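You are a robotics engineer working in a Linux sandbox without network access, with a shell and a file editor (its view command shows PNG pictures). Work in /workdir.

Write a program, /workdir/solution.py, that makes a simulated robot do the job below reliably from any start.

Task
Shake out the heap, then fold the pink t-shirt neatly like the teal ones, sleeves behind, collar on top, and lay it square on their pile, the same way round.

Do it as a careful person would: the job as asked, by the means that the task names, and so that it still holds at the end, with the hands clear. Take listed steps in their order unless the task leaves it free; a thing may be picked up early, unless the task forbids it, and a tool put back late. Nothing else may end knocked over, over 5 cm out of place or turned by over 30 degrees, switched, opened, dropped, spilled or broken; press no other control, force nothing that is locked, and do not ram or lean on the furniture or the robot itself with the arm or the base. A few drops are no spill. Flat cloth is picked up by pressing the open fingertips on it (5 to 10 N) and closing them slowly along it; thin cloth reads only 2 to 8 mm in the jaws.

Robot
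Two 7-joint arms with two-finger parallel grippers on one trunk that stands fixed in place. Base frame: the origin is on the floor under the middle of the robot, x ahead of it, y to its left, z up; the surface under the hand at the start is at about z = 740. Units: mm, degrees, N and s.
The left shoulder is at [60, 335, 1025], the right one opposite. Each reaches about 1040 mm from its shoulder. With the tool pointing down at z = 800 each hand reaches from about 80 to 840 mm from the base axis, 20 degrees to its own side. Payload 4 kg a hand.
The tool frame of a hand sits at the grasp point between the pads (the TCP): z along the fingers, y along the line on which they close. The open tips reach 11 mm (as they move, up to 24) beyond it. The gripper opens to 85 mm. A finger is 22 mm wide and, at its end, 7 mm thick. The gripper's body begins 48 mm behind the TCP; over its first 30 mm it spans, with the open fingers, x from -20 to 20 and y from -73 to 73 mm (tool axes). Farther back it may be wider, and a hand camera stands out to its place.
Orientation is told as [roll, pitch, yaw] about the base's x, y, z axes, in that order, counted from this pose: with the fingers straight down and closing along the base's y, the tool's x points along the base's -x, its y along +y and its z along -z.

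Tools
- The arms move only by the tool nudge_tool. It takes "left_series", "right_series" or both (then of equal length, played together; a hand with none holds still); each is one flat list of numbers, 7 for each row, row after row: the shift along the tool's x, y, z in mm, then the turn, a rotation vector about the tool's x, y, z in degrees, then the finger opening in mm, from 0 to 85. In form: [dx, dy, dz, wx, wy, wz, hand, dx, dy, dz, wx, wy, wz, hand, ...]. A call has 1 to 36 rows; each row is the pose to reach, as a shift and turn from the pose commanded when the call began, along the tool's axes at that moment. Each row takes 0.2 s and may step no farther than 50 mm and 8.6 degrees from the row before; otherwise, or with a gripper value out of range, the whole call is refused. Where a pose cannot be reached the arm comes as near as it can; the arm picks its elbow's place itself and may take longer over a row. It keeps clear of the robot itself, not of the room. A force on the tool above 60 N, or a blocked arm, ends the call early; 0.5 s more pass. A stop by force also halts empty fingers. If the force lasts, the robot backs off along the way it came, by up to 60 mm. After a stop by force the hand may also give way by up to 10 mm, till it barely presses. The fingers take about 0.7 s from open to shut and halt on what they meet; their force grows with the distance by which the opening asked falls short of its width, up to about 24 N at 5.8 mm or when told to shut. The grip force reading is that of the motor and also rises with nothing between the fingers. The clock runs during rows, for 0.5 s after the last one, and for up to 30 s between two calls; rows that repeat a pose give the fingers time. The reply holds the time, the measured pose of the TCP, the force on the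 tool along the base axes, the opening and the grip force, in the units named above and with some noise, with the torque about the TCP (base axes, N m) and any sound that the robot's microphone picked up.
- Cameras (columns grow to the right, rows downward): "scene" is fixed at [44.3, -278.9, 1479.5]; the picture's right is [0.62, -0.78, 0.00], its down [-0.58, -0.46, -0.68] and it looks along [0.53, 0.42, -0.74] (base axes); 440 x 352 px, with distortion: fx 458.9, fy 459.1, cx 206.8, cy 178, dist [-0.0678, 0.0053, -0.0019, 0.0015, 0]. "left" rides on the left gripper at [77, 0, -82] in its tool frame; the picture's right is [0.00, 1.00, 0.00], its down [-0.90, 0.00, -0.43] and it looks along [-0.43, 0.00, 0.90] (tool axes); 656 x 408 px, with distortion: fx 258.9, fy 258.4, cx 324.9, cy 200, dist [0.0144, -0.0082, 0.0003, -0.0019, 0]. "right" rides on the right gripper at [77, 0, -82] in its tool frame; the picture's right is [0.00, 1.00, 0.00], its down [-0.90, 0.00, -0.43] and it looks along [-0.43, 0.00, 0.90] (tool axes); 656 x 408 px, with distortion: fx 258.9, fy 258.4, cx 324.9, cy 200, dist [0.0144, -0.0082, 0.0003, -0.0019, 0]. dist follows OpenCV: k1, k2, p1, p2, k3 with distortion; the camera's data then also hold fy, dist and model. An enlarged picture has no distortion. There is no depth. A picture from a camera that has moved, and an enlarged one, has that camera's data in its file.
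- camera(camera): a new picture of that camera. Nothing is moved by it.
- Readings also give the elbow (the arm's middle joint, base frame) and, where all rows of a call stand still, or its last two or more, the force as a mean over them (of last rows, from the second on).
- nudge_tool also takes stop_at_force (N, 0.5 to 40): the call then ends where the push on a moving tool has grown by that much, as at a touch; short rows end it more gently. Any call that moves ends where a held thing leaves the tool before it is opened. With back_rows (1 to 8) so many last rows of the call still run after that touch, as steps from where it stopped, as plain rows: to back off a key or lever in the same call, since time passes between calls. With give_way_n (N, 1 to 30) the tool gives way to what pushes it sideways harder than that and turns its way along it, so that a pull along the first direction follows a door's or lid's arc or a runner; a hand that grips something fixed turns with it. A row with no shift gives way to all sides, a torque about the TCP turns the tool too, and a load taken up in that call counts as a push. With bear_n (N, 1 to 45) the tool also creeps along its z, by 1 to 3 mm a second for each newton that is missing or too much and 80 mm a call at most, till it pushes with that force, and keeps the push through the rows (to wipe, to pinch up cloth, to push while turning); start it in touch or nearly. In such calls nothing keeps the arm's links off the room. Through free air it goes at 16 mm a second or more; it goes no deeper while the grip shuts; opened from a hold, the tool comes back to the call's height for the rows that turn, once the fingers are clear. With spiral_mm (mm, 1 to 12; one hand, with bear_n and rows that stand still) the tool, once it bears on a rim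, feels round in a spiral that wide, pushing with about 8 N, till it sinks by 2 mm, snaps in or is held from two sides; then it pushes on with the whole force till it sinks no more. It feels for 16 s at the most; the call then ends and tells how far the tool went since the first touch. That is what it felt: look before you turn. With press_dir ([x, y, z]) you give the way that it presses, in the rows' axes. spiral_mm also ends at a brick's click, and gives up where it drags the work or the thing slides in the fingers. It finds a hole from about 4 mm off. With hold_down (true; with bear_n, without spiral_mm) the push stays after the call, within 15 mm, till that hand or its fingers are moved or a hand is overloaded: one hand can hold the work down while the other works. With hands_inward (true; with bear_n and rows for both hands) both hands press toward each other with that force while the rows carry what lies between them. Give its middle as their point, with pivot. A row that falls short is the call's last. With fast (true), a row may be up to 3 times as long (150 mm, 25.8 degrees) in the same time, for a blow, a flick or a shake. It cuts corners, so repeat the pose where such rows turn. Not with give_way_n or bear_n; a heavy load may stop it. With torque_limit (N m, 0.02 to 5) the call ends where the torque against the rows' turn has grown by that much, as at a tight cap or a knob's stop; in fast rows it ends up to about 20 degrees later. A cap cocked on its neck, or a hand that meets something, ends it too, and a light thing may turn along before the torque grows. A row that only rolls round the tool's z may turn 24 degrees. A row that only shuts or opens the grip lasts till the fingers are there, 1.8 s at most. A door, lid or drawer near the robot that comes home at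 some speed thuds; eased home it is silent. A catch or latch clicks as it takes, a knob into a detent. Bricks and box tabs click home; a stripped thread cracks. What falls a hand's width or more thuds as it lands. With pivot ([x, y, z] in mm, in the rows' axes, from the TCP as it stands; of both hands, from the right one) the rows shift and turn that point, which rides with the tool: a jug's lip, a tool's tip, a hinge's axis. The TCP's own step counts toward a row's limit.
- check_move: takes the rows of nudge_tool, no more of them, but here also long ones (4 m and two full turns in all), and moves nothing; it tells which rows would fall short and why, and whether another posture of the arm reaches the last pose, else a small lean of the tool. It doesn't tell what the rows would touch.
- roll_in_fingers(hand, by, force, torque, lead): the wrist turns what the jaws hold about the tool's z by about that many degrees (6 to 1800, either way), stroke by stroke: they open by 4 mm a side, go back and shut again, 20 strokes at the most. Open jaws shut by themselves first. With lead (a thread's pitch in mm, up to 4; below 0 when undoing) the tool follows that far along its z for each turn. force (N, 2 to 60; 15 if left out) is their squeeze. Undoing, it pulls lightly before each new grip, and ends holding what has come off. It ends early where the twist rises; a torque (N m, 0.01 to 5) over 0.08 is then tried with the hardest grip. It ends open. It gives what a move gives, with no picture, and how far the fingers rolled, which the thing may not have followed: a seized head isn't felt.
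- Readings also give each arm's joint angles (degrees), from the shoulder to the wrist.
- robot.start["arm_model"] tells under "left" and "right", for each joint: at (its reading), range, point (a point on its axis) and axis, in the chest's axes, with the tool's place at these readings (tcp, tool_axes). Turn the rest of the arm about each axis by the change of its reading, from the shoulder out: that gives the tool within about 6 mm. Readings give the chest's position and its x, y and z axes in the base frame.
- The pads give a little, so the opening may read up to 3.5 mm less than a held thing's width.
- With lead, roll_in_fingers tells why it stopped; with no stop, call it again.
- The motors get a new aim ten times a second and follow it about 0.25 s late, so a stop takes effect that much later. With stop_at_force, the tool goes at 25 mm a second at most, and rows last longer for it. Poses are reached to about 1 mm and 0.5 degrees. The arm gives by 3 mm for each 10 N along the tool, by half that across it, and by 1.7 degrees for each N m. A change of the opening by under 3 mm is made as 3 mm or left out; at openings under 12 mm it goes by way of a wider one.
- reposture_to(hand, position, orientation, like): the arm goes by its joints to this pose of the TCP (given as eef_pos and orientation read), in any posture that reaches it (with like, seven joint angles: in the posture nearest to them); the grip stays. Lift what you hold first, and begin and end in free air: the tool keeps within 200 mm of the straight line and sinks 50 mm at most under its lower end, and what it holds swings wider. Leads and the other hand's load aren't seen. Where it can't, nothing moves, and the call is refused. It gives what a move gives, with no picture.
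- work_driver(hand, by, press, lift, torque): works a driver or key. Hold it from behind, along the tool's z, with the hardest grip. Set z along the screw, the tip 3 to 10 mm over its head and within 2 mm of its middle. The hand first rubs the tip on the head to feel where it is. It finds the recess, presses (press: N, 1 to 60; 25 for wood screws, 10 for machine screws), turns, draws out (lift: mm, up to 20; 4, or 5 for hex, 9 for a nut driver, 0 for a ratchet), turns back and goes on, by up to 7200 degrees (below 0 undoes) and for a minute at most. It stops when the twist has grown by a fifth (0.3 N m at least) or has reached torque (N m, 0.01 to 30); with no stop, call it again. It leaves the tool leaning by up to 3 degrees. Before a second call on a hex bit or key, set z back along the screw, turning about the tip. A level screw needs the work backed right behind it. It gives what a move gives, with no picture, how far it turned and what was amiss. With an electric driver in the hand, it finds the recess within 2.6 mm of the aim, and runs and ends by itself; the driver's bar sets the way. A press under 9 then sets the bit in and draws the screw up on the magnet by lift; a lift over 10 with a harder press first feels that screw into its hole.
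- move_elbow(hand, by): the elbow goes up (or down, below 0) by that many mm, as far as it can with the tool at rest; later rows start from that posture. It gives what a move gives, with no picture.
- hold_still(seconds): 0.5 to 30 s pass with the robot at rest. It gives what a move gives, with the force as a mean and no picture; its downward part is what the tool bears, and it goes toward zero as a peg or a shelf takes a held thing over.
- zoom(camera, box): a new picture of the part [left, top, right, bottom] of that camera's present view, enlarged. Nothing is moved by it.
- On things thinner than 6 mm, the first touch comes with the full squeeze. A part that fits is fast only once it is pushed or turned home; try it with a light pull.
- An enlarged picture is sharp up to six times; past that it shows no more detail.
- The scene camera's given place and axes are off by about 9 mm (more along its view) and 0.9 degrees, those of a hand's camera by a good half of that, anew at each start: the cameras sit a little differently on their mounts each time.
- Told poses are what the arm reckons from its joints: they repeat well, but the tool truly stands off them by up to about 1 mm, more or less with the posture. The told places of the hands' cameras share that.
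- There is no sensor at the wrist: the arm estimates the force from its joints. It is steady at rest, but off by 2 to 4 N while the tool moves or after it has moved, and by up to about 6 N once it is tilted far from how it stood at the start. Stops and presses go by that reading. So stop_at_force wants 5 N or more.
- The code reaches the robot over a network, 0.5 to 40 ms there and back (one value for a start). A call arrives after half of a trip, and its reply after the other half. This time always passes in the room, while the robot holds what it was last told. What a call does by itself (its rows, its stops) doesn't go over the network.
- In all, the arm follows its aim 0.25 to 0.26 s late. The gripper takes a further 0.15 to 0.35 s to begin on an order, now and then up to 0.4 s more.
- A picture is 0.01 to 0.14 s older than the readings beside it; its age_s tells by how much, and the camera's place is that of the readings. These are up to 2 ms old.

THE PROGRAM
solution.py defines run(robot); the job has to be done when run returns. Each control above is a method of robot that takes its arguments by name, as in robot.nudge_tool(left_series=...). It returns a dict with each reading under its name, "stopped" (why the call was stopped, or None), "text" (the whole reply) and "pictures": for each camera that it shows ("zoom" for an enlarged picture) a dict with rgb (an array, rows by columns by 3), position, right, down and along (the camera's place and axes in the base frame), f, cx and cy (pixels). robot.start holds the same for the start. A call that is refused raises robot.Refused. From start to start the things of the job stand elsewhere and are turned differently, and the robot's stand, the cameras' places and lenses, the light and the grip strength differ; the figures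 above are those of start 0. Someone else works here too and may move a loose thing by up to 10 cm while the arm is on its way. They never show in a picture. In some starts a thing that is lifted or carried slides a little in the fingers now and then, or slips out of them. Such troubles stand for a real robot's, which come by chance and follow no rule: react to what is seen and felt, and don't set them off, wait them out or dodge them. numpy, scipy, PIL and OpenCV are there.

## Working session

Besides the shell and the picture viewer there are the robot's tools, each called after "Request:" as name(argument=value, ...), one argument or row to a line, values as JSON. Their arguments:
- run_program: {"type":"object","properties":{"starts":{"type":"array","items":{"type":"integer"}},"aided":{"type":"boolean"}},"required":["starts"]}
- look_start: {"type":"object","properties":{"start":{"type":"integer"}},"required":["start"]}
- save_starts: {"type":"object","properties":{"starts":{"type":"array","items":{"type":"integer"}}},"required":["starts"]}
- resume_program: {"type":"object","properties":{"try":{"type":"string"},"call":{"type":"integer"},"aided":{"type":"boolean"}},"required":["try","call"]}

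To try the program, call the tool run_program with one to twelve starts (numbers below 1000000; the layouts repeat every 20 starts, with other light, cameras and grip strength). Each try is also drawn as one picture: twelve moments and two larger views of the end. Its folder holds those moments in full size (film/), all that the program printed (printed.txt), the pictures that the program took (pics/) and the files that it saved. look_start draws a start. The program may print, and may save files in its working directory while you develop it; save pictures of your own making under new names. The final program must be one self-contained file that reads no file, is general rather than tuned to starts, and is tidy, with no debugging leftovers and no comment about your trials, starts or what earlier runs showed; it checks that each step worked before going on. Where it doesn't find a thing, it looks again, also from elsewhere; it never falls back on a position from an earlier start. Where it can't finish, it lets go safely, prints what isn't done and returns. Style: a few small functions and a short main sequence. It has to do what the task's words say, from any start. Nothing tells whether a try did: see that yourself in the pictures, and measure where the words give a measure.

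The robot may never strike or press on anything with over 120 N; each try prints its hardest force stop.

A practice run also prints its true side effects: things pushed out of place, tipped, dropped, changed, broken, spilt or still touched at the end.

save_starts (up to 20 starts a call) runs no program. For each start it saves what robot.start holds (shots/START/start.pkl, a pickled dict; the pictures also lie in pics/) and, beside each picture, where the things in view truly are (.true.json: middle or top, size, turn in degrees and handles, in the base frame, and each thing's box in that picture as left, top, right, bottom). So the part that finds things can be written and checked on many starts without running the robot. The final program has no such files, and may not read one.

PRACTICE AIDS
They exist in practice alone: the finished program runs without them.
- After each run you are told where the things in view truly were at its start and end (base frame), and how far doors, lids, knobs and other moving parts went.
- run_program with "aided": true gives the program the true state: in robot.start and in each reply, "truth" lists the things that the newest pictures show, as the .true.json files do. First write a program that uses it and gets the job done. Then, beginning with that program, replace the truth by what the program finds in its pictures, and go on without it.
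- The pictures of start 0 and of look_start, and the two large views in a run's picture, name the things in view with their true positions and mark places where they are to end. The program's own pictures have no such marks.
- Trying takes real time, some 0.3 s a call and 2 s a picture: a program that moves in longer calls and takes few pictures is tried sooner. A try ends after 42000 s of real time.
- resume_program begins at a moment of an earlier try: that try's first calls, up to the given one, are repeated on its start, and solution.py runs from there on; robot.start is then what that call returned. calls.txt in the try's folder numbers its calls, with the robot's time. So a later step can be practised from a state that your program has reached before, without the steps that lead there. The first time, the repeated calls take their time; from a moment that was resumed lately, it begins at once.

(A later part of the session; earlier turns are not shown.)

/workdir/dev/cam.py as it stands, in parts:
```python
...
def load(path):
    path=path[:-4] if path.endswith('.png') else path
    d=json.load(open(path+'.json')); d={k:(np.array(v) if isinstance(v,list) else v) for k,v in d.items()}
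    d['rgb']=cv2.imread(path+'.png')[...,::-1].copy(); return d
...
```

View /workdir/view/a.png

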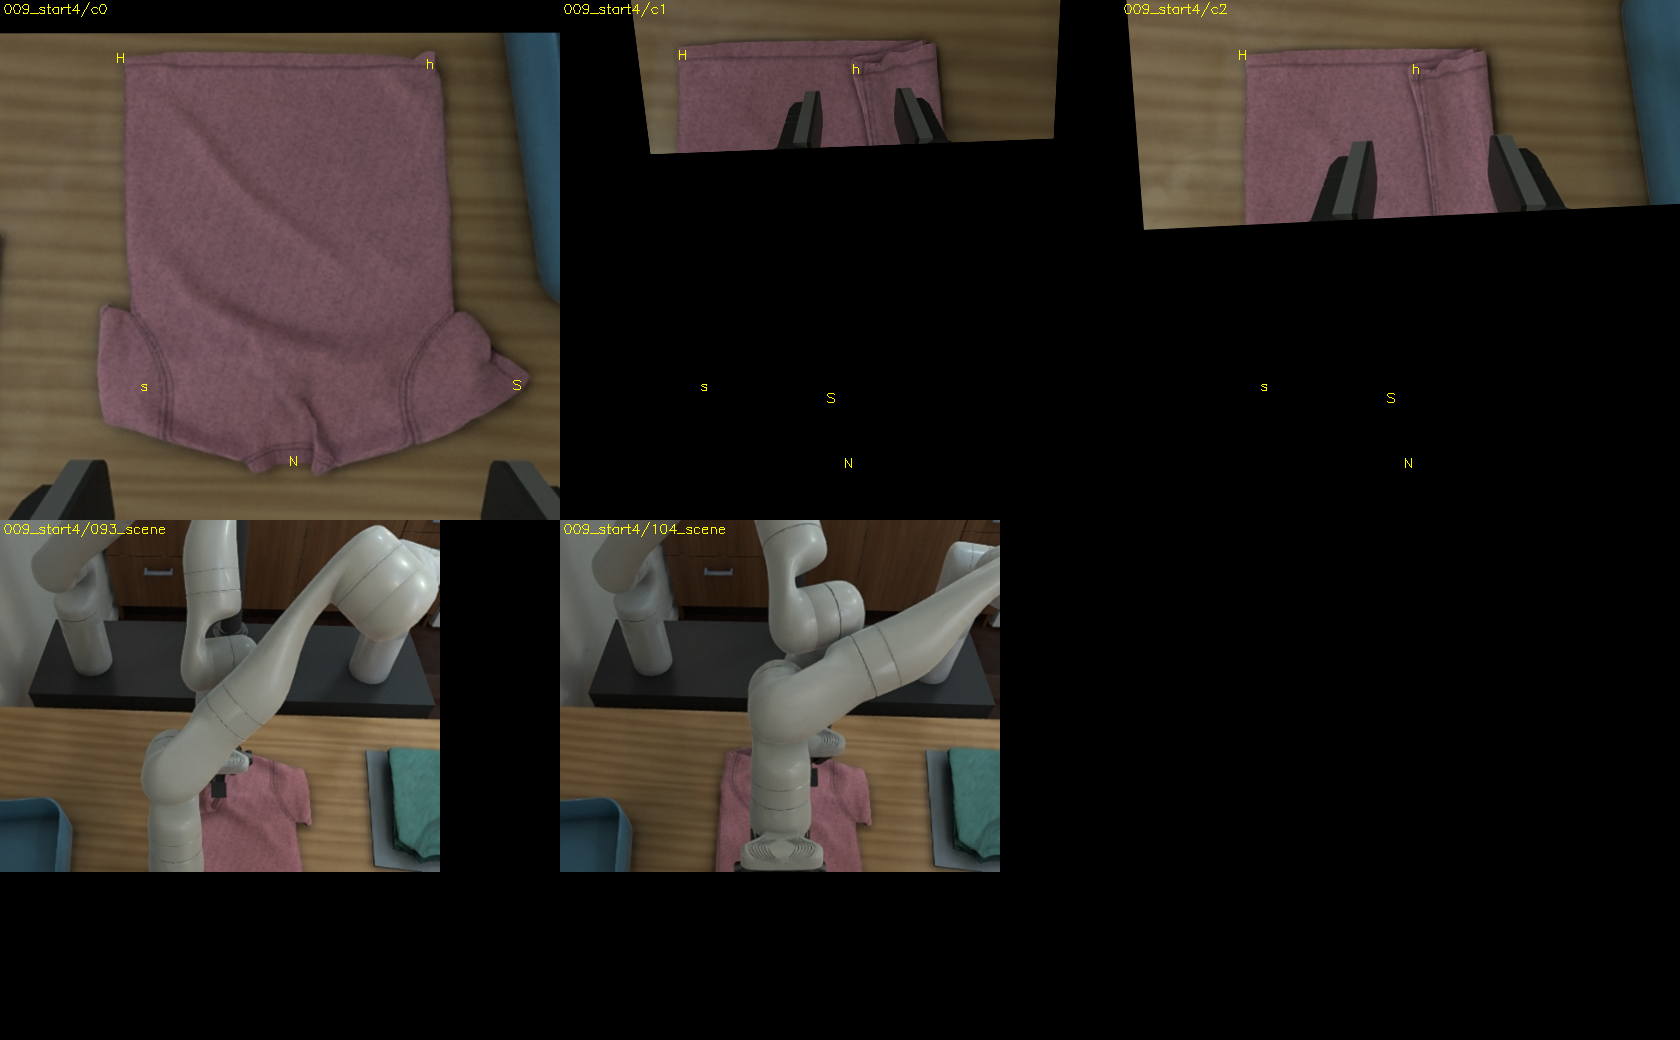

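```bash
cd /workdir; ls; ls dev runs; cat dev/base.py
```

```text
dev
pics
runs
shots
solution.py
start0
view
dev:
act.py
base.py
cam.py
k2.py
k3.py
kin.py
lay.py
lg.sh
looks.py
m.py
mont.py
o.py
t1.py
vis.py

runs:
002_start0
003_start0
004_start0
004_start1
004_start4
005_start0
005_start1
005_start10
005_start11
005_start2
005_start3
005_start4
005_start5
005_start6
005_start7
005_start8
005_start9
006_start12
006_start3
007_start0
007_start1
007_start4
007_start5
008_start4
009_start4
import time
import numpy as np
import cv2
from scipy import ndimage
from scipy.spatial.transform import Rotation as Rot

HANDS = ("left", "right")
SIDE = {"left": 1, "right": -1}
OTHER = {"left": "right", "right": "left"}
DOWN = np.diag([-1.0, 1.0, -1.0])
UPPER_ARM, FOREARM, WRIST = 421.0, 314.0, 310.0
POSE = ("x", "y", "z", "yaw", "pitch", "roll", "grip")
LOG = open("log.txt", "w")


def log(*a):
    print(*a, file=LOG, flush=True)


def rot(yaw=0.0, pitch=0.0, roll=0.0):
    return Rot.from_euler("xyz", [roll, pitch, yaw], degrees=True).as_matrix() @ DOWN


def from_shoulder(hand, p):
    return np.asarray(p[:3], float) - [60, 335 * SIDE[hand], 1025]


def in_reach(d, R):
    w = d - WRIST * R[:, 2]
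    n = np.linalg.norm(w)
    elbow = np.arccos(np.clip((n * n + FOREARM ** 2 - UPPER_ARM ** 2) / (2 * n * FOREARM), -1, 1))
    return n < 708 and np.degrees(np.arccos(w @ R[:, 2] / n) - elbow) < 98


def attitude(hand, pose):
    """The tool's axes for a pose, tipped away from the shoulder as far as reach demands."""
    d, R = from_shoulder(hand, pose), rot(*pose[3:6])
    if in_reach(d, R):
        return R
    axis = np.array([d[1], -d[0], 0]) / np.hypot(d[0], d[1])
    low, high = 0.0, 80.0
    for _ in range(9):
        mid = (low + high) / 2
        low, high = (low, mid) if in_reach(d, Rot.from_rotvec(axis * mid, degrees=True).as_matrix() @ R) else (mid, high)
    return Rot.from_rotvec(axis * high, degrees=True).as_matrix() @ R


def angle_between(A, B):
    return np.degrees(np.arccos(np.clip((np.trace(A.T @ B) - 1) / 2, -1, 1)))


class Arms:
    """Moves the hands through absolute poses (x, y, z, yaw, pitch, roll, grip)."""

    def __init__(self, robot):
        self.robot, self.read = robot, robot.start
        self.pose, self.axes = {}, {}
        for h in HANDS:
            w = self.read[h + "_gripper_width"]
            self.pose[h] = np.array([0, 0, 0, 120 * SIDE[h], 0, 0, 0.0 if w < 25 else min(85.0, w)])
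            self.sync(h)

    def measured(self, h):
        roll, pitch, yaw = self.read[h + "_orientation"]
        return np.array(self.read[h + "_eef_pos"], float), rot(yaw, pitch, roll)

    def sync(self, h):
        roll, pitch, yaw = self.read[h + "_orientation"]
        self.pose[h][:3], self.axes[h] = self.measured(h)
        self.pose[h][3:6] = (yaw - self.pose[h][3] + 180) % 360 - 180 + self.pose[h][3], pitch, roll

    def route(self, keys, step):
        hands = [h for h in HANDS if any(h in k for k in keys)]
        rows = [{h: (self.pose[h], self.axes[h]) for h in hands}]
        for key in keys:
            first = {h: rows[-1][h][0] for h in hands}
            last = {h: np.array([key.get(h, {}).get(k, v) for k, v in zip(POSE, first[h])], float) for h in hands}
            n = int(np.ceil(max(1, *[np.linalg.norm((last[h] - first[h])[:3]) / step for h in hands])))
            for n in range(n, n + 60):
                part = [{h: first[h] + (last[h] - first[h]) * (i + 1) / n for h in hands} for i in range(n)]
                part = [{h: (p, attitude(h, p)) for h, p in row.items()} for row in part]
                if max(angle_between(a[h][1], b[h][1]) for a, b in zip(rows[-1:] + part, part) for h in hands) < (24 if step > 50 else 8.4):
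                    break
            rows += part
        return rows[1:]

    def go(self, *keys, step=45.0, **opts):
        """Runs through keys ({hand: {part of POSE: value}}); tells whether the hands arrived."""
        rows = self.route(keys, step)
        if step > 50:
            opts["fast"] = True
        for i in range(0, len(rows), 36):
            part, series = rows[i:i + 36], {}
            for h in part[0]:
                p0, R0 = self.pose[h][:3], self.axes[h]
                series[h + "_series"] = [float(v) for p, R in (row[h] for row in part) for v in (
                    *R0.T @ (p[:3] - p0), *Rot.from_matrix(R0.T @ R).as_rotvec(degrees=True), np.clip(p[6], 0, 85))]
            t0, c0 = time.time(), self.read["clock"]
            self.read = self.robot.nudge_tool(**series, **opts)
            short = [l for l in self.read["text"].split("\n") if "reach" in l or "sound" in l or "hear" in l]
            log("  rows", len(part), "real %.0f" % (time.time() - t0), "dt %.1f" % (self.read["clock"] - c0), "clock", self.read["clock"], self.read["stopped"] or "", *short,
                *[(h[0], self.read[h + "_eef_pos"], self.read[h + "_gripper_width"], self.read[h + "_ft_force"]) for h in part[0]])
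            arrived = not self.read["stopped"]
            for h in part[0]:
                self.pose[h], self.axes[h] = part[-1][h][0].copy(), part[-1][h][1]
                p, R = self.measured(h)
                off = np.linalg.norm(p - self.pose[h][:3]) > 10 or angle_between(R, self.axes[h]) > 3
                if off or self.read["stopped"]:
                    self.sync(h)
                elif "bear_n" in opts:
                    self.pose[h][:3] = p
                arrived &= not off
            if not arrived:
                log("  NOT ARRIVED")
                return False
        return True


def at(p, z, **more):
    return dict(x=p[0], y=p[1], z=z, **more)


def unit(v):
    return np.asarray(v, float) / np.linalg.norm(v)


def heading(v):
    return np.degrees(np.arctan2(v[1], v[0]))
```

```bash
cd /workdir; cat dev/vis.py; cat dev/act.py; cat dev/t1.py
```

```text
TABLE = 740.0
X0, X1, Y0, Y1, RES = 200.0, 1000.0, -600.0, 600.0, 2.0


def project(pic, points):
    d = np.asarray(points, float) - pic["position"]
    z = d @ pic["along"]
    z = np.where(z > 1, z, np.nan)
    x, y = d @ pic["right"] / z, d @ pic["down"] / z
    k1, k2, p1, p2, _ = pic.get("dist", np.zeros(5))
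    r = x * x + y * y
    s = np.where(r < 4, 1 + k1 * r + k2 * r * r, np.nan)
    u = pic["f"] * (x * s + 2 * p1 * x * y + p2 * (r + 2 * x * x)) + pic["cx"]
    v = pic.get("fy", pic["f"]) * (y * s + p1 * (r + 2 * y * y) + 2 * p2 * x * y) + pic["cy"]
    return np.nan_to_num(np.stack([u, v], -1), nan=-99.0)


GRID = np.stack(np.meshgrid(np.arange(X1, X0, -RES), np.arange(Y1, Y0, -RES), indexing="ij"), -1)


def from_above(pic, z):
    uv = project(pic, np.dstack([GRID, np.full(GRID.shape[:2], z)])).astype(np.float32)
    return cv2.remap(pic["rgb"], uv[..., 0], uv[..., 1], cv2.INTER_LINEAR)


def chroma(rgb):
    c = np.log(cv2.GaussianBlur(rgb.astype(np.float32), (0, 0), 1.0) + 3)
    u, v = c[..., 0] - c[..., 1], c[..., 2] - c[..., 1]
    wood = (u > 0.1) & (v < -0.15) & (rgb.max(-1) > 40)
    return u - np.median(u[wood]), v - np.median(v[wood])


def largest(mask):
    n, lab, st, _ = cv2.connectedComponentsWithStats(mask.astype(np.uint8))
    return lab == 1 + np.argmax(st[1:, 4]) if n > 1 else mask


def pink(rgb):
    from scipy import ndimage
    u, v = chroma(rgb)
    m = (u > -0.08) & (v > 0.27) & (rgb.max(-1) > 30)
    m = cv2.morphologyEx(m.astype(np.uint8), cv2.MORPH_OPEN, np.ones((3, 3)))
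    return ndimage.binary_fill_holes(largest(m))


def T(r):
    for t in r.get('truth', []):
        if t['name'].startswith('pink'):
            log('   ', {k: v for k, v in t.items() if k not in ('name', 'box', 'corners')})
            return t


FINGERS = np.array([[[236, 255], [196, 255], [90, 375], [0, 365], [0, 408], [175, 408], [240, 310]],
                    [[432, 255], [472, 255], [575, 375], [656, 365], [656, 408], [490, 408], [428, 310]]])


def seen(pic, z):
    free = np.full(pic["rgb"].shape[:2], 255, np.uint8)
    cv2.fillPoly(free, FINGERS, 0)
    free = cv2.erode(free, np.ones((15, 15), np.uint8))
    return from_above({**pic, "rgb": free}, z) > 250


NV = [0]


def look(A):
    A.go({h: at((560, 120 * SIDE[h]), 1180, yaw=180 * SIDE[h], pitch=18, roll=0, grip=85) for h in HANDS}, step=120)
    ims, ms, vs = [], [], []
    for h in HANDS:
        r = A.robot.camera(camera=h)
        pic = r['pictures'][h]
        ims.append(from_above(pic, TABLE + 6)); ms.append(pink(ims[-1])); vs.append(seen(pic, TABLE + 6))
    t = T(r)
    m = largest((ms[0] | ms[1]) & (ms[0] | ~vs[0]) & (ms[1] | ~vs[1]))
    NV[0] += 1
    im = np.where(vs[0][..., None], ims[0], ims[1]).copy()
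    cv2.drawContours(im, cv2.findContours(m.astype(np.uint8), 0, 1)[0], -1, (255, 255, 255), 1)
    if t:
        for k, p in enumerate(t['own_corners'] + [t['neck']]):
            cv2.putText(im, 'HhSsN'[k], (int((Y1 - p[1]) / RES) - 4, int((X1 - p[0]) / RES) + 4), 0, 0.45, (255, 255, 0), 1)
        cv2.putText(im, '%.2f' % t['lies_open'], (110, 30), 0, 0.5, (255, 255, 0), 1)
    cv2.imwrite('look%d.png' % NV[0], im[:, 100:500, ::-1])
    return m, t

def tip_length(w):
    return np.interp(w, (0, 30, 50, 70, 85), (23.7, 23.3, 20.9, 16, 11))


def home(robot):
    for h in ('right', 'left'):
        r = robot.reposture_to(hand=h, position=[450, 280 * SIDE[h], 1080], orientation=[0, 0, 180], like=[8, 15, 0, 85, 0, 80, -8])
    robot.start.update(r)
    return Arms(robot)


def yaw_for(h, p, across):
    """A yaw whose jaws close across the given direction, or level ones where the hand has to lean."""
    d = from_shoulder(h, [*p, TABLE + 24])
    if not in_reach(d * [1.01, 1.01, 1], DOWN):
        return heading(d) + 180 * SIDE[h]
    return (heading(across) - 90) % 180 + 90 - 360 * (h == 'right')


def pinch(A, spots, w=50, z0=None, press=1.5):
    z0 = TABLE if z0 is None else z0
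    park = {h: at((430, 330 * SIDE[h]), 1100, pitch=0) for h in HANDS if h not in spots}
    A.go({**park, **{h: at(p, 920, yaw=y, pitch=0, roll=0, grip=w) for h, (p, y) in spots.items()}}, {h: at(p, 850) for h, (p, y) in spots.items()}, step=120)
    keys = [{h: dict(z=z0 + tip_length(w) + 15) for h in spots}, {h: dict(z=z0 + tip_length(w) - press) for h in spots}]
    gs = [w * .8, w * .6, w * .4, w * .2, 0, 0, 0]
    for i, g in enumerate(gs):
        keys.append({h: dict(grip=g, z=z0 + tip_length(([w] + gs)[i]) - press, yaw=y + 0.7 * (i % 2 == 0)) for h, (p, y) in spots.items()})
    A.go(*keys)


def release(A, hands, w=45):
    A.go({h: dict(grip=w, z=A.pose[h][2] + 2) for h in hands}, {h: dict(z=A.pose[h][2] + 4) for h in hands}, {h: dict(z=A.pose[h][2] + 6) for h in hands},
         {h: dict(z=A.pose[h][2] + 30) for h in hands}, {h: dict(z=A.pose[h][2] + 120) for h in hands})


def near(m, p, r=35):
    """grasp spot and outward direction for the tip of the mask nearest to p"""
    P = GRID[m]; p = P[np.argmin(np.linalg.norm(P - p[:2], axis=1))]
    D = np.linalg.norm(P - p, axis=1)
    return P[D < r].mean(0), unit(p - P[D < 70].mean(0))


def both(c, z, a, w, **k):
    e = np.array([-np.sin(np.radians(a)), np.cos(np.radians(a))])
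    return {h: at(np.array(c) + SIDE[h] * e * w / 2, z, **{n: (v[h] if isinstance(v, dict) else v) for n, v in k.items()}) for h in HANDS}


def hang_and_lay(A, h, yc, x_end):
    A.go({h: dict(z=900)}, {h: at((620, yc), 1330, yaw=180 * SIDE[h])}, *[{h: at((620 + dx, yc), 1330 + dz)} for dx, dz in ((-70, -70), (0, 0), (-70, -70), (0, 0))],
         {h: at((760, yc), 1290)}, step=120)
    A.go({h: at((750, yc), 1170)}, {h: at((560, yc), 930)}, {h: at((x_end, yc), 785)}, step=90)
    release(A, [h])


def level_grip(h, p, jaw):
    """Yaw and pitch that close the jaws along `jaw` at p with both tips level, or as nearly along it as reach allows."""
    d = from_shoulder(h, [*p, TABLE + 24]) * [1.005, 1.005, 1]
    for swing in (0, 15, -15, 30, -30, 45, -45, 60, -60, 75, -75, 90):
        yaw = (heading(jaw) + swing) % 180 + 90
        for pitch in sorted(range(-32, 33, 4), key=abs):
            if in_reach(d, rot(yaw, pitch)):
                return yaw - 360 * (h == "right"), pitch
    return heading(d) + 180 * SIDE[h], 0


def scoop(A, spots, w=44, z0=None, press=1.5, sweep=1.0, over=850):
    """spots: hand -> (point that the inner finger holds, outward direction)."""
    z0 = TABLE if z0 is None else z0
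    keys = [{h: at((430, 330 * SIDE[h]), 1100, pitch=0) for h in HANDS if h not in spots}] + [{} for _ in range(10)]
    gs = [w, w, w, w, w * .8, w * .6, w * .4, w * .2, 0, 0, 0]
    for h, (p, n) in spots.items():
        yaw, pitch = level_grip(h, p + n * w / 2, n)
        R = rot(yaw, pitch)
        n = R[:2, 1] * np.sign(R[:2, 1] @ n)
        for i, g in enumerate(gs):
            lag = gs[max(i - 1, 0)]
            tcp = np.array([*(p + n * (w / 2 - sweep * (w - lag) / 2)), z0 - press]) - R[:, 2] * tip_length(lag)
            tcp[2] += 10 * abs(np.sin(np.radians(pitch)))
            z = (over + 70, over, tcp[2] + 15)[i] if i < 3 else tcp[2]
            keys[i][h] = at(tcp, z, yaw=yaw + 0.7 * (i % 2), pitch=pitch, roll=0, grip=g)
    A.go(*keys[:2], step=120)
    A.go(*keys[2:])


def peek(A, hands):
    for h in hands:
        A.robot.zoom(camera=h, box=[200, 170, 460, 350])


def carry_over(A, moves, rise, end_z, n=9):
    """moves: hand -> shift; carries what the hands hold along an arch."""
    start = {h: A.pose[h].copy() for h in moves}
    keys = []
    for a in np.linspace(0, np.pi, n + 1)[1:]:
        t = (1 - np.cos(a)) / 2
        keys.append({h: at(start[h][:2] + t * d, start[h][2] + rise * np.linalg.norm(d) / 2 * np.sin(a) + t * end_z) for h, d in moves.items()})
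    return A.go(*keys, step=49)


def let_go(A, away, w=22):
    p = {h: A.pose[h].copy() for h in away}
    A.go(*[{h: at(p[h][:2] + s * away[h], p[h][2] + z, grip=w) for h in away} for s, z in ((1, 1), (2, 2), (4, 4), (20, 14), (35, 50), (35, 95))])


def closeup(A, c, name):
    """zoomed near-vertical view of the spot c from the left hand"""
    A.go({'right': at((430, -330), 1100, pitch=0, yaw=-180), 'left': at((c[0] - 110, c[1]), 1130, yaw=180, pitch=22, roll=0, grip=85)}, step=120)
    r = A.robot.camera(camera='left'); t = T(r)
    pic = A.robot.zoom(camera='left', box=[160, 20, 490, 300])['pictures']['zoom']
    G = np.stack(np.meshgrid(np.arange(c[0] + 260, c[0] - 260, -1.), np.arange(c[1] + 280, c[1] - 280, -1.), indexing='ij'), -1)
    uv = project(pic, np.dstack([G, np.full(G.shape[:2], TABLE + 5)])).astype(np.float32)
    im = cv2.remap(pic['rgb'], uv[..., 0], uv[..., 1], cv2.INTER_LINEAR)
    if t:
        for k, p in enumerate(t['own_corners'] + [t['neck']]):
            cv2.putText(im, 'HhSsN'[k], (int(c[1] + 280 - p[1]) - 4, int(c[0] + 260 - p[0]) + 4), 0, 0.45, (255, 255, 0), 1)
    cv2.imwrite(name + '.png', im[..., ::-1])
    return t

def run(robot):
    A = Arms(robot)
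    t = T(robot.start)
    for x, y, z, yaw, pitch in ((560, 120, 1180, 180, 18), (440, 130, 1150, 180, 5), (480, 200, 1100, 90, 0), (480, 150, 1100, 0, 10), (480, 150, 1000, 240, 0)):
        A.go({h: at((x, y * SIDE[h]), z, yaw=yaw * SIDE[h], pitch=pitch) for h in HANDS}, step=120)
        for h in HANDS: robot.camera(camera=h)
    closeup(A, (500, -30), 'c0')
    m, t = look(A)
    H, h = (np.array(c[:2]) for c in t['own_corners'][:2])
    o = (H + h) / 2; n = unit(o - t['neck'][:2]); e = np.array([-n[1], n[0]])
    P = GRID[m]; U, V = (P - o) @ n, (P - o) @ e
    for side, hand in ((-1, 'right'), (1, 'left')):
        out = side * e
        k = np.argmax(np.where(U < -250, V * side, -1e3))
        vs = V[k] * side; sl = o + U[k] * n + out * (vs - 28)
        if side < 0: sl = np.array(t['own_corners'][2][:2]) - 32 * out + 8 * n
        hem = o - 18 * n + out * (157 - 24)
        log('fold', side, sl, hem)
        scoop(A, {hand: (sl, out), OTHER[hand]: (hem, out)})
        peek(A, HANDS)
        carry_over(A, {g: -2 * ((p - o) @ out - 90) * out for g, p in ((hand, sl), (OTHER[hand], hem))}, 0.7, 14)
        robot.camera(camera='scene')
        let_go(A, {g: -out for g in HANDS})
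        closeup(A, (500, -30), 'c%d' % (1 if side < 0 else 2))
```

```bash
cd /workdir; ls runs/009_start4 runs/009_start4/film | head -70; cat runs/009_start4/calls.txt | tail -30; cat dev/looks.py dev/lg.sh dev/m.py
```

```text
runs/009_start4:
c0.png
c1.png
c2.png
calls.txt
film
film.png
log.txt
look1.png
pics
printed.txt
solution.py

runs/009_start4/film:
00_62s.png
01_69s.png
02_77s.png
03_82s.png
04_88s.png
05_94s.png
06_100s.png
07_107s.png
08_107s.png
09_113s.png
10_114s.png
11_118s.png
60 87.6 s camera
61 91.7 s nudge_tool
62 91.7 s camera
63 91.8 s camera
64 94.0 s nudge_tool
65 94.0 s camera
66 94.0 s zoom
67 95.3 s nudge_tool
68 95.3 s camera
69 95.4 s camera
70 97.5 s nudge_tool
71 100.0 s nudge_tool
72 100.0 s zoom
73 100.0 s zoom
74 107.0 s nudge_tool
75 107.0 s camera
76 108.9 s nudge_tool
77 109.7 s nudge_tool
78 109.7 s camera
79 109.7 s zoom
80 111.6 s nudge_tool
81 112.8 s nudge_tool
82 112.8 s zoom
83 112.8 s zoom
84 114.1 s nudge_tool
85 114.2 s camera
86 116.6 s nudge_tool
87 117.8 s nudge_tool
88 117.8 s camera
89 117.8 s zoom
import sys,glob,cv2,numpy as np,re
run=sys.argv[1]; sc=float(sys.argv[2]); sel=sys.argv[3].split(','); per=int(sys.argv[4]) if len(sys.argv)>4 else 2
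only=sys.argv[5].split(',') if len(sys.argv)>5 else None
rows=[]
for d in sorted(glob.glob(f'runs/{run}_*'),key=lambda d:int(re.findall(r'start(\d+)',d)[0])):
    s=re.findall(r'start(\d+)',d)[0]
    if only and s not in only: continue
    r=[]
    for k in sel:
        fs=sorted(glob.glob(f'{d}/look*.png'),key=lambda f:int(re.findall(r'look(\d+)',f)[0]))
        f=(fs[int(k)] if -int(k)<=len(fs) else '') if k.startswith('-') else f'{d}/look{k}.png' if k.isdigit() else f'{d}/{k}.png'
        im=cv2.imread(f) if glob.glob(f) else None
        if im is None: im=np.zeros((10,10,3),np.uint8)
        im=cv2.resize(im,None,fx=sc,fy=sc,interpolation=cv2.INTER_AREA); cv2.putText(im,f'{s}:{k}',(2,12),0,0.45,(255,255,255),1); r.append(im)
    rows.append(r)
H=max(i.shape[0] for r in rows for i in r);W=max(i.shape[1] for r in rows for i in r)
rows=[np.hstack([np.pad(i,((0,H-i.shape[0]),(0,W-i.shape[1]),(0,0))) for i in r]) for r in rows]
while len(rows)%per: rows.append(np.zeros_like(rows[0]))
cv2.imwrite('view/a.png',np.vstack([np.hstack(rows[i:i+per]) for i in range(0,len(rows),per)]))
sed 's/stopped in row.*got/STOP/; s/\.[0-9]\b//g; s/.*own_corners.: //; s/; the commanded pose.*one//; s/, / /g' runs/$1/log.txt | cut -c1-${2:-200}
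import sys,cv2,numpy as np
out=sys.argv[1]; cols=int(sys.argv[2]); sc=float(sys.argv[3]); fs=sys.argv[4:]
ims=[]
for f in fs:
    im=cv2.imread(f); im=cv2.resize(im,None,fx=sc,fy=sc,interpolation=cv2.INTER_AREA if sc<1 else cv2.INTER_CUBIC)
    cv2.putText(im,'/'.join(f.split('/')[1:2]+f.split('/')[-1:])[:-4],(3,13),0,0.45,(0,255,255),1); ims.append(im)
H=max(i.shape[0] for i in ims);W=max(i.shape[1] for i in ims)
ims=[np.pad(i,((0,H-i.shape[0]),(0,W-i.shape[1]),(0,0))) for i in ims]
while len(ims)%cols: ims.append(np.zeros_like(ims[0]))
cv2.imwrite(out,np.vstack([np.hstack(ims[r:r+cols]) for r in range(0,len(ims),cols)]))
```

View /workdir/start0/pics/000_scene.png

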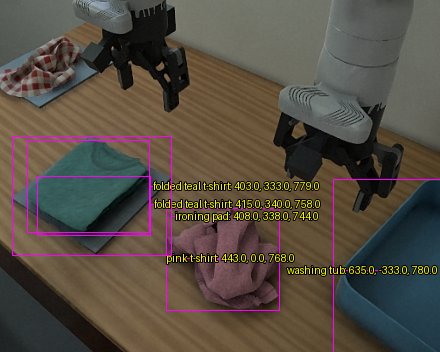

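```bash
cd /workdir; python3 dev/m.py view/a.png 2 1.0 runs/009_start4/c0.png runs/009_start4/c1.png; sh dev/lg.sh 009_start4 220 | tail -22
```

```text
[[702 131 742] [696 -179 749] [375 -266 745] [374 106 741]] 'lies_open': 0 'neck': [299 -42 742]}
  rows 3 real 1 dt 1 clock 95  ('l' [560 120 1178] 85 [0 -3 1]) ('r' [560 -118 1177] 84 [1 -1 1])
[[702 131 742] [696 -179 749] [375 -266 745] [374 106 741]] 'lies_open': 0 'neck': [299 -42 742]}
fold -1 [ 381.55336807 -233.67271482] [ 686.99714674 -157.67472279]
  rows 5 real 2 dt 2 clock 97  ('l' [677 -179 850] 44 [2 -3 2]) ('r' [382 -256 848] 43 [1 -1 3])
  rows 10 real 19 dt 2 clock 100  ('l' [675 -159 766] 3 [1 -5 6]) ('r' [383 -234 766] 3 [0 -5 16])
  rows 9 real 93 dt 7 clock 107  ('l' [669 -72 776] 3 [0 -2 3]) ('r' [371 -24 774] 3 [1 -2 2])
  rows 6 real 13 dt 1 clock 108  ('l' [668 -36 871] 22 [0 -2 0]) ('r' [370 10 869] 22 [1 -1 1])
  rows 4 real 1 dt 0 clock 109 stopped in row 2 (left hand): the arm was blocked (arm near the other arm) left hand out of reach approached as far as the arm can: row 1 (row 1: the arm would meet the other arm; short by 
  NOT ARRIVED
[[705 129 742] [691 -45 749] [362 -20 763] [374 106 741]] 'lies_open': 0 'neck': [297 -37 743]}
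fold 1 [373.25872618 122.02830702] [675.03924799 108.05636056]
  rows 4 real 2 dt 1 clock 111 stopped in row 2 (left hand): the arm was blocked (arm near the other arm) left hand out of reach approached as far as the arm can: row 1 (row 1: the arm would meet the other arm; short by 
  NOT ARRIVED
  rows 16 real 1 dt 1 clock 112  left hand out of reach approached as far as the arm can: row 1 (row 1: the arm would meet the other arm; short by 19 mm and 2 degrees) right hand out of reach approached as far as the arm
  NOT ARRIVED
  rows 9 real 1 dt 1 clock 114  left hand out of reach approached as far as the arm can: row 1 (row 1: the arm would meet the other arm; short by 18 mm and 0 degrees) ('l' [626 -15 869] 0 [2 -2 1]) ('r' [409 14 879] 0 [1
  NOT ARRIVED
  rows 6 real 2 dt 2 clock 116  ('l' [627 -50 964] 22 [0 -2 2]) ('r' [411 -19 974] 22 [1 -1 1])
  rows 3 real 1 dt 1 clock 117  left hand out of reach approached as far as the arm can: row 1 (row 1: the arm would meet the other arm; short by 95 mm and 2 degrees) right hand out of reach approached as far as the arm 
  NOT ARRIVED
[[705 129 742] [691 -45 749] [362 -20 763] [374 106 741]] 'lies_open': 0 'neck': [297 -37 743]}
```

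View /workdir/view/a.png

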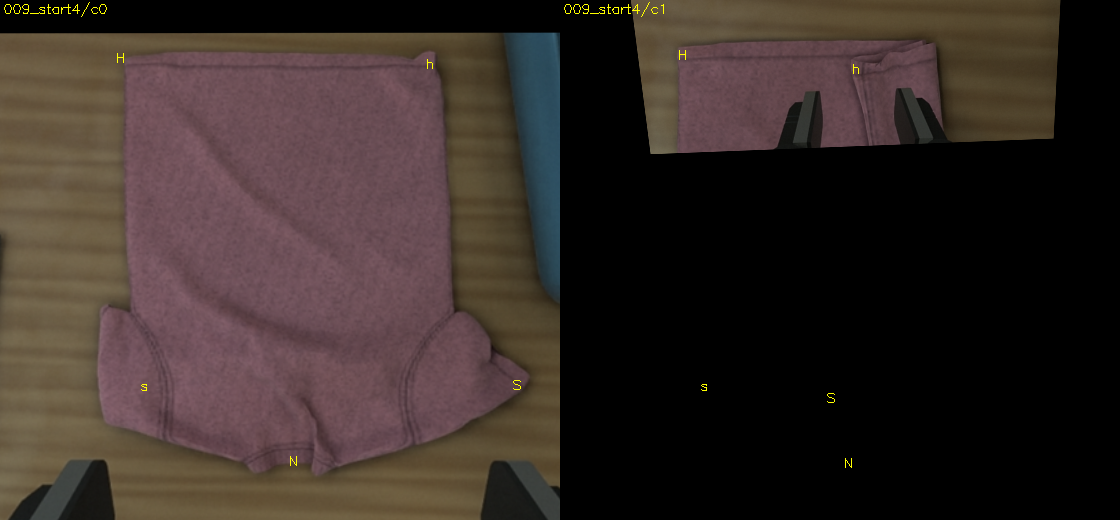

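```bash
cd /workdir; python3 - <<'E'
import json,glob
for s in range(20):
    T={}
    for f in glob.glob(f'shots/{s}/pics/*.true.json'):
        d=json.load(open(f))
        for t in (d if isinstance(d,list) else d.get('things',d)):
            T.setdefault(t['name'],[]).append(t)
    if s==0:
        for k,v in T.items(): print(k,v[0])
    out=[]
    for k,v in T.items():
        t=v[0]
        if any(w in k for w in ('tub','pad')):
            out.append((k.split()[-1],[round(x) for x in t.get('middle',t.get('position',[0,0]))[:2]],t.get('turn',t.get('yaw'))))
    print(s,sorted(out))
E
```

```text
pink t-shirt {'name': 'pink t-shirt', 'centre': [443.0, 0.0, 768.0], 'corners': [[360.0, -56.0, 778.0], [434.0, -120.0, 752.0], [541.0, 53.0, 751.0], [412.0, 122.0, 747.0]], 'top_z': 813.0, 'own_corners': [[466.0, -62.0, 742.0], [518.0, 13.0, 742.0], [522.0, 54.0, 741.0], [403.0, -85.0, 741.0]], 'lies_open': 0.2, 'neck': [401.0, 92.0, 742.0], 'box': [166, 208, 279, 310]}
folded teal t-shirt {'name': 'folded teal t-shirt', 'centre': [403.0, 333.0, 779.0], 'size': [189.0, 229.0, 21.0], 'yaw': -85.0, 'tilt': 0, 'foot_top_z': [769.0, 790.0], 'box': [27, 140, 149, 232]}
ironing pad {'name': 'ironing pad', 'centre': [408.0, 338.0, 744.0], 'size': [250.0, 240.0, 8.0], 'yaw': -86.0, 'tilt': 0, 'foot_top_z': [740.0, 748.0], 'box': [12, 136, 171, 255]}
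washing tub {'name': 'washing tub', 'centre': [635.0, -333.0, 780.0], 'size': [340.0, 250.0, 80.0], 'yaw': 172.0, 'tilt': 0, 'foot_top_z': [740.0, 820.0], 'box': [333, 179, 444, 367]}
0 [('pad', [0, 0], -86.0), ('tub', [0, 0], 172.0)]
1 [('pad', [0, 0], -86.0), ('tub', [0, 0], 176.0)]
2 [('pad', [0, 0], -97.0)]
3 [('pad', [0, 0], -99.0), ('tub', [0, 0], -176.0)]
4 [('pad', [0, 0], -96.0), ('tub', [0, 0], -172.0)]
5 [('pad', [0, 0], -79.0)]
6 [('pad', [0, 0], -86.0), ('tub', [0, 0], -180.0)]
7 [('pad', [0, 0], -69.0), ('tub', [0, 0], -174.0)]
8 [('pad', [0, 0], -78.0), ('tub', [0, 0], 174.0)]
9 [('pad', [0, 0], -122.0), ('tub', [0, 0], 178.0)]
10 [('pad', [0, 0], -100.0), ('tub', [0, 0], 179.0)]
11 [('pad', [0, 0], -96.0)]
12 [('pad', [0, 0], -81.0)]
13 [('pad', [0, 0], -101.0), ('tub', [0, 0], -179.0)]
14 [('pad', [0, 0], -90.0), ('tub', [0, 0], -174.0)]
15 [('pad', [0, 0], -124.0), ('tub', [0, 0], -180.0)]
16 [('pad', [0, 0], -93.0), ('tub', [0, 0], -178.0)]
17 [('pad', [0, 0], -109.0), ('tub', [0, 0], -178.0)]
18 [('pad', [0, 0], -91.0)]
19 [('pad', [0, 0], -88.0)]
```

```bash
cd /workdir; cat > dev/layouts.py <<'E'
import json,glob,numpy as np,cv2
L={}
for s in range(20):
    T={}
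    for f in glob.glob(f'shots/{s}/pics/*.true.json'):
        d=json.load(open(f))
        for t in (d if isinstance(d,list) else d.get('things',d)):
            k=t['name']
            if 'teal' in k: k='teal%d'%(t['centre'][2]>770)
            T[k]=t
    L[s]=T
if __name__=='__main__':
    ims=[]
    for s,T in L.items():
        im=np.full((220,300,3),255,np.uint8)
        P=lambda p:(int((600-p[1])/4),int((1000-p[0])/4))
        for k,t in T.items():
            if 'size' in t and 'yaw' in t:
                a=np.radians(t['yaw']);e=np.array([np.cos(a),np.sin(a)]);n=np.array([-e[1],e[0]]);c=np.array(t['centre'][:2])
                cv2.polylines(im,[np.array([P(c+i*e*t['size'][0]/2+j*n*t['size'][1]/2) for i,j in((1,1),(1,-1),(-1,-1),(-1,1))])],True,(0,0,0))
        print(s,[(k,t['centre'][:2],t.get('yaw')) for k,t in T.items() if k in('teal1','washing tub')])
        sh=np.array([[330,-50],[345,-125],[405,-235],[480,-200],[475,-157],[730,-157],[730,157],[475,157],[480,200],[405,235],[345,125],[330,50]])
        yc=T['teal1']['centre'][1]-370
        cv2.polylines(im,[np.array([P(p+[0,yc]) for p in sh])],True,(200,0,200))
        cv2.line(im,P((200,0)),P((260,0)),(0,0,255));cv2.putText(im,str(s),(3,14),0,.5,(0,0,0));im[0]=0;im[:,0]=0
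        ims.append(im)
    cv2.imwrite('view/a.png',np.vstack([np.hstack(ims[i:i+5]) for i in range(0,20,5)]))
E
python3 dev/layouts.py
```

```text
0 [('teal1', [403.0, 333.0], -85.0), ('washing tub', [635.0, -333.0], 172.0)]
1 [('teal1', [417.0, 257.0], -84.0), ('washing tub', [674.0, -431.0], 176.0)]
2 [('teal1', [461.0, 344.0], -96.0)]
3 [('teal1', [447.0, 236.0], -98.0), ('washing tub', [653.0, -472.0], -176.0)]
4 [('washing tub', [634.0, -388.0], -172.0), ('teal1', [416.0, 388.0], -95.0)]
5 [('teal1', [419.0, 442.0], -78.0)]
6 [('teal1', [480.0, 283.0], -85.0), ('washing tub', [692.0, -397.0], -180.0)]
7 [('teal1', [448.0, 325.0], -68.0), ('washing tub', [694.0, -333.0], -174.0)]
8 [('washing tub', [692.0, -431.0], 174.0), ('teal1', [422.0, 273.0], -77.0)]
9 [('teal1', [444.0, 331.0], -120.0), ('washing tub', [687.0, -342.0], 178.0)]
10 [('teal1', [431.0, 280.0], -99.0), ('washing tub', [683.0, -444.0], 179.0)]
11 [('teal1', [497.0, 285.0], -94.0)]
12 [('teal1', [484.0, 264.0], -79.0)]
13 [('teal1', [404.0, 338.0], -100.0), ('washing tub', [707.0, -375.0], -179.0)]
14 [('teal1', [420.0, 350.0], -88.0), ('washing tub', [727.0, -384.0], -174.0)]
15 [('teal1', [456.0, 294.0], -123.0), ('washing tub', [698.0, -401.0], -180.0)]
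16 [('teal1', [411.0, 373.0], -92.0), ('washing tub', [683.0, -395.0], -178.0)]
17 [('teal1', [475.0, 361.0], -108.0), ('washing tub', [711.0, -373.0], -178.0)]
18 [('teal1', [503.0, 327.0], -90.0)]
19 [('teal1', [474.0, 236.0], -87.0)]
```

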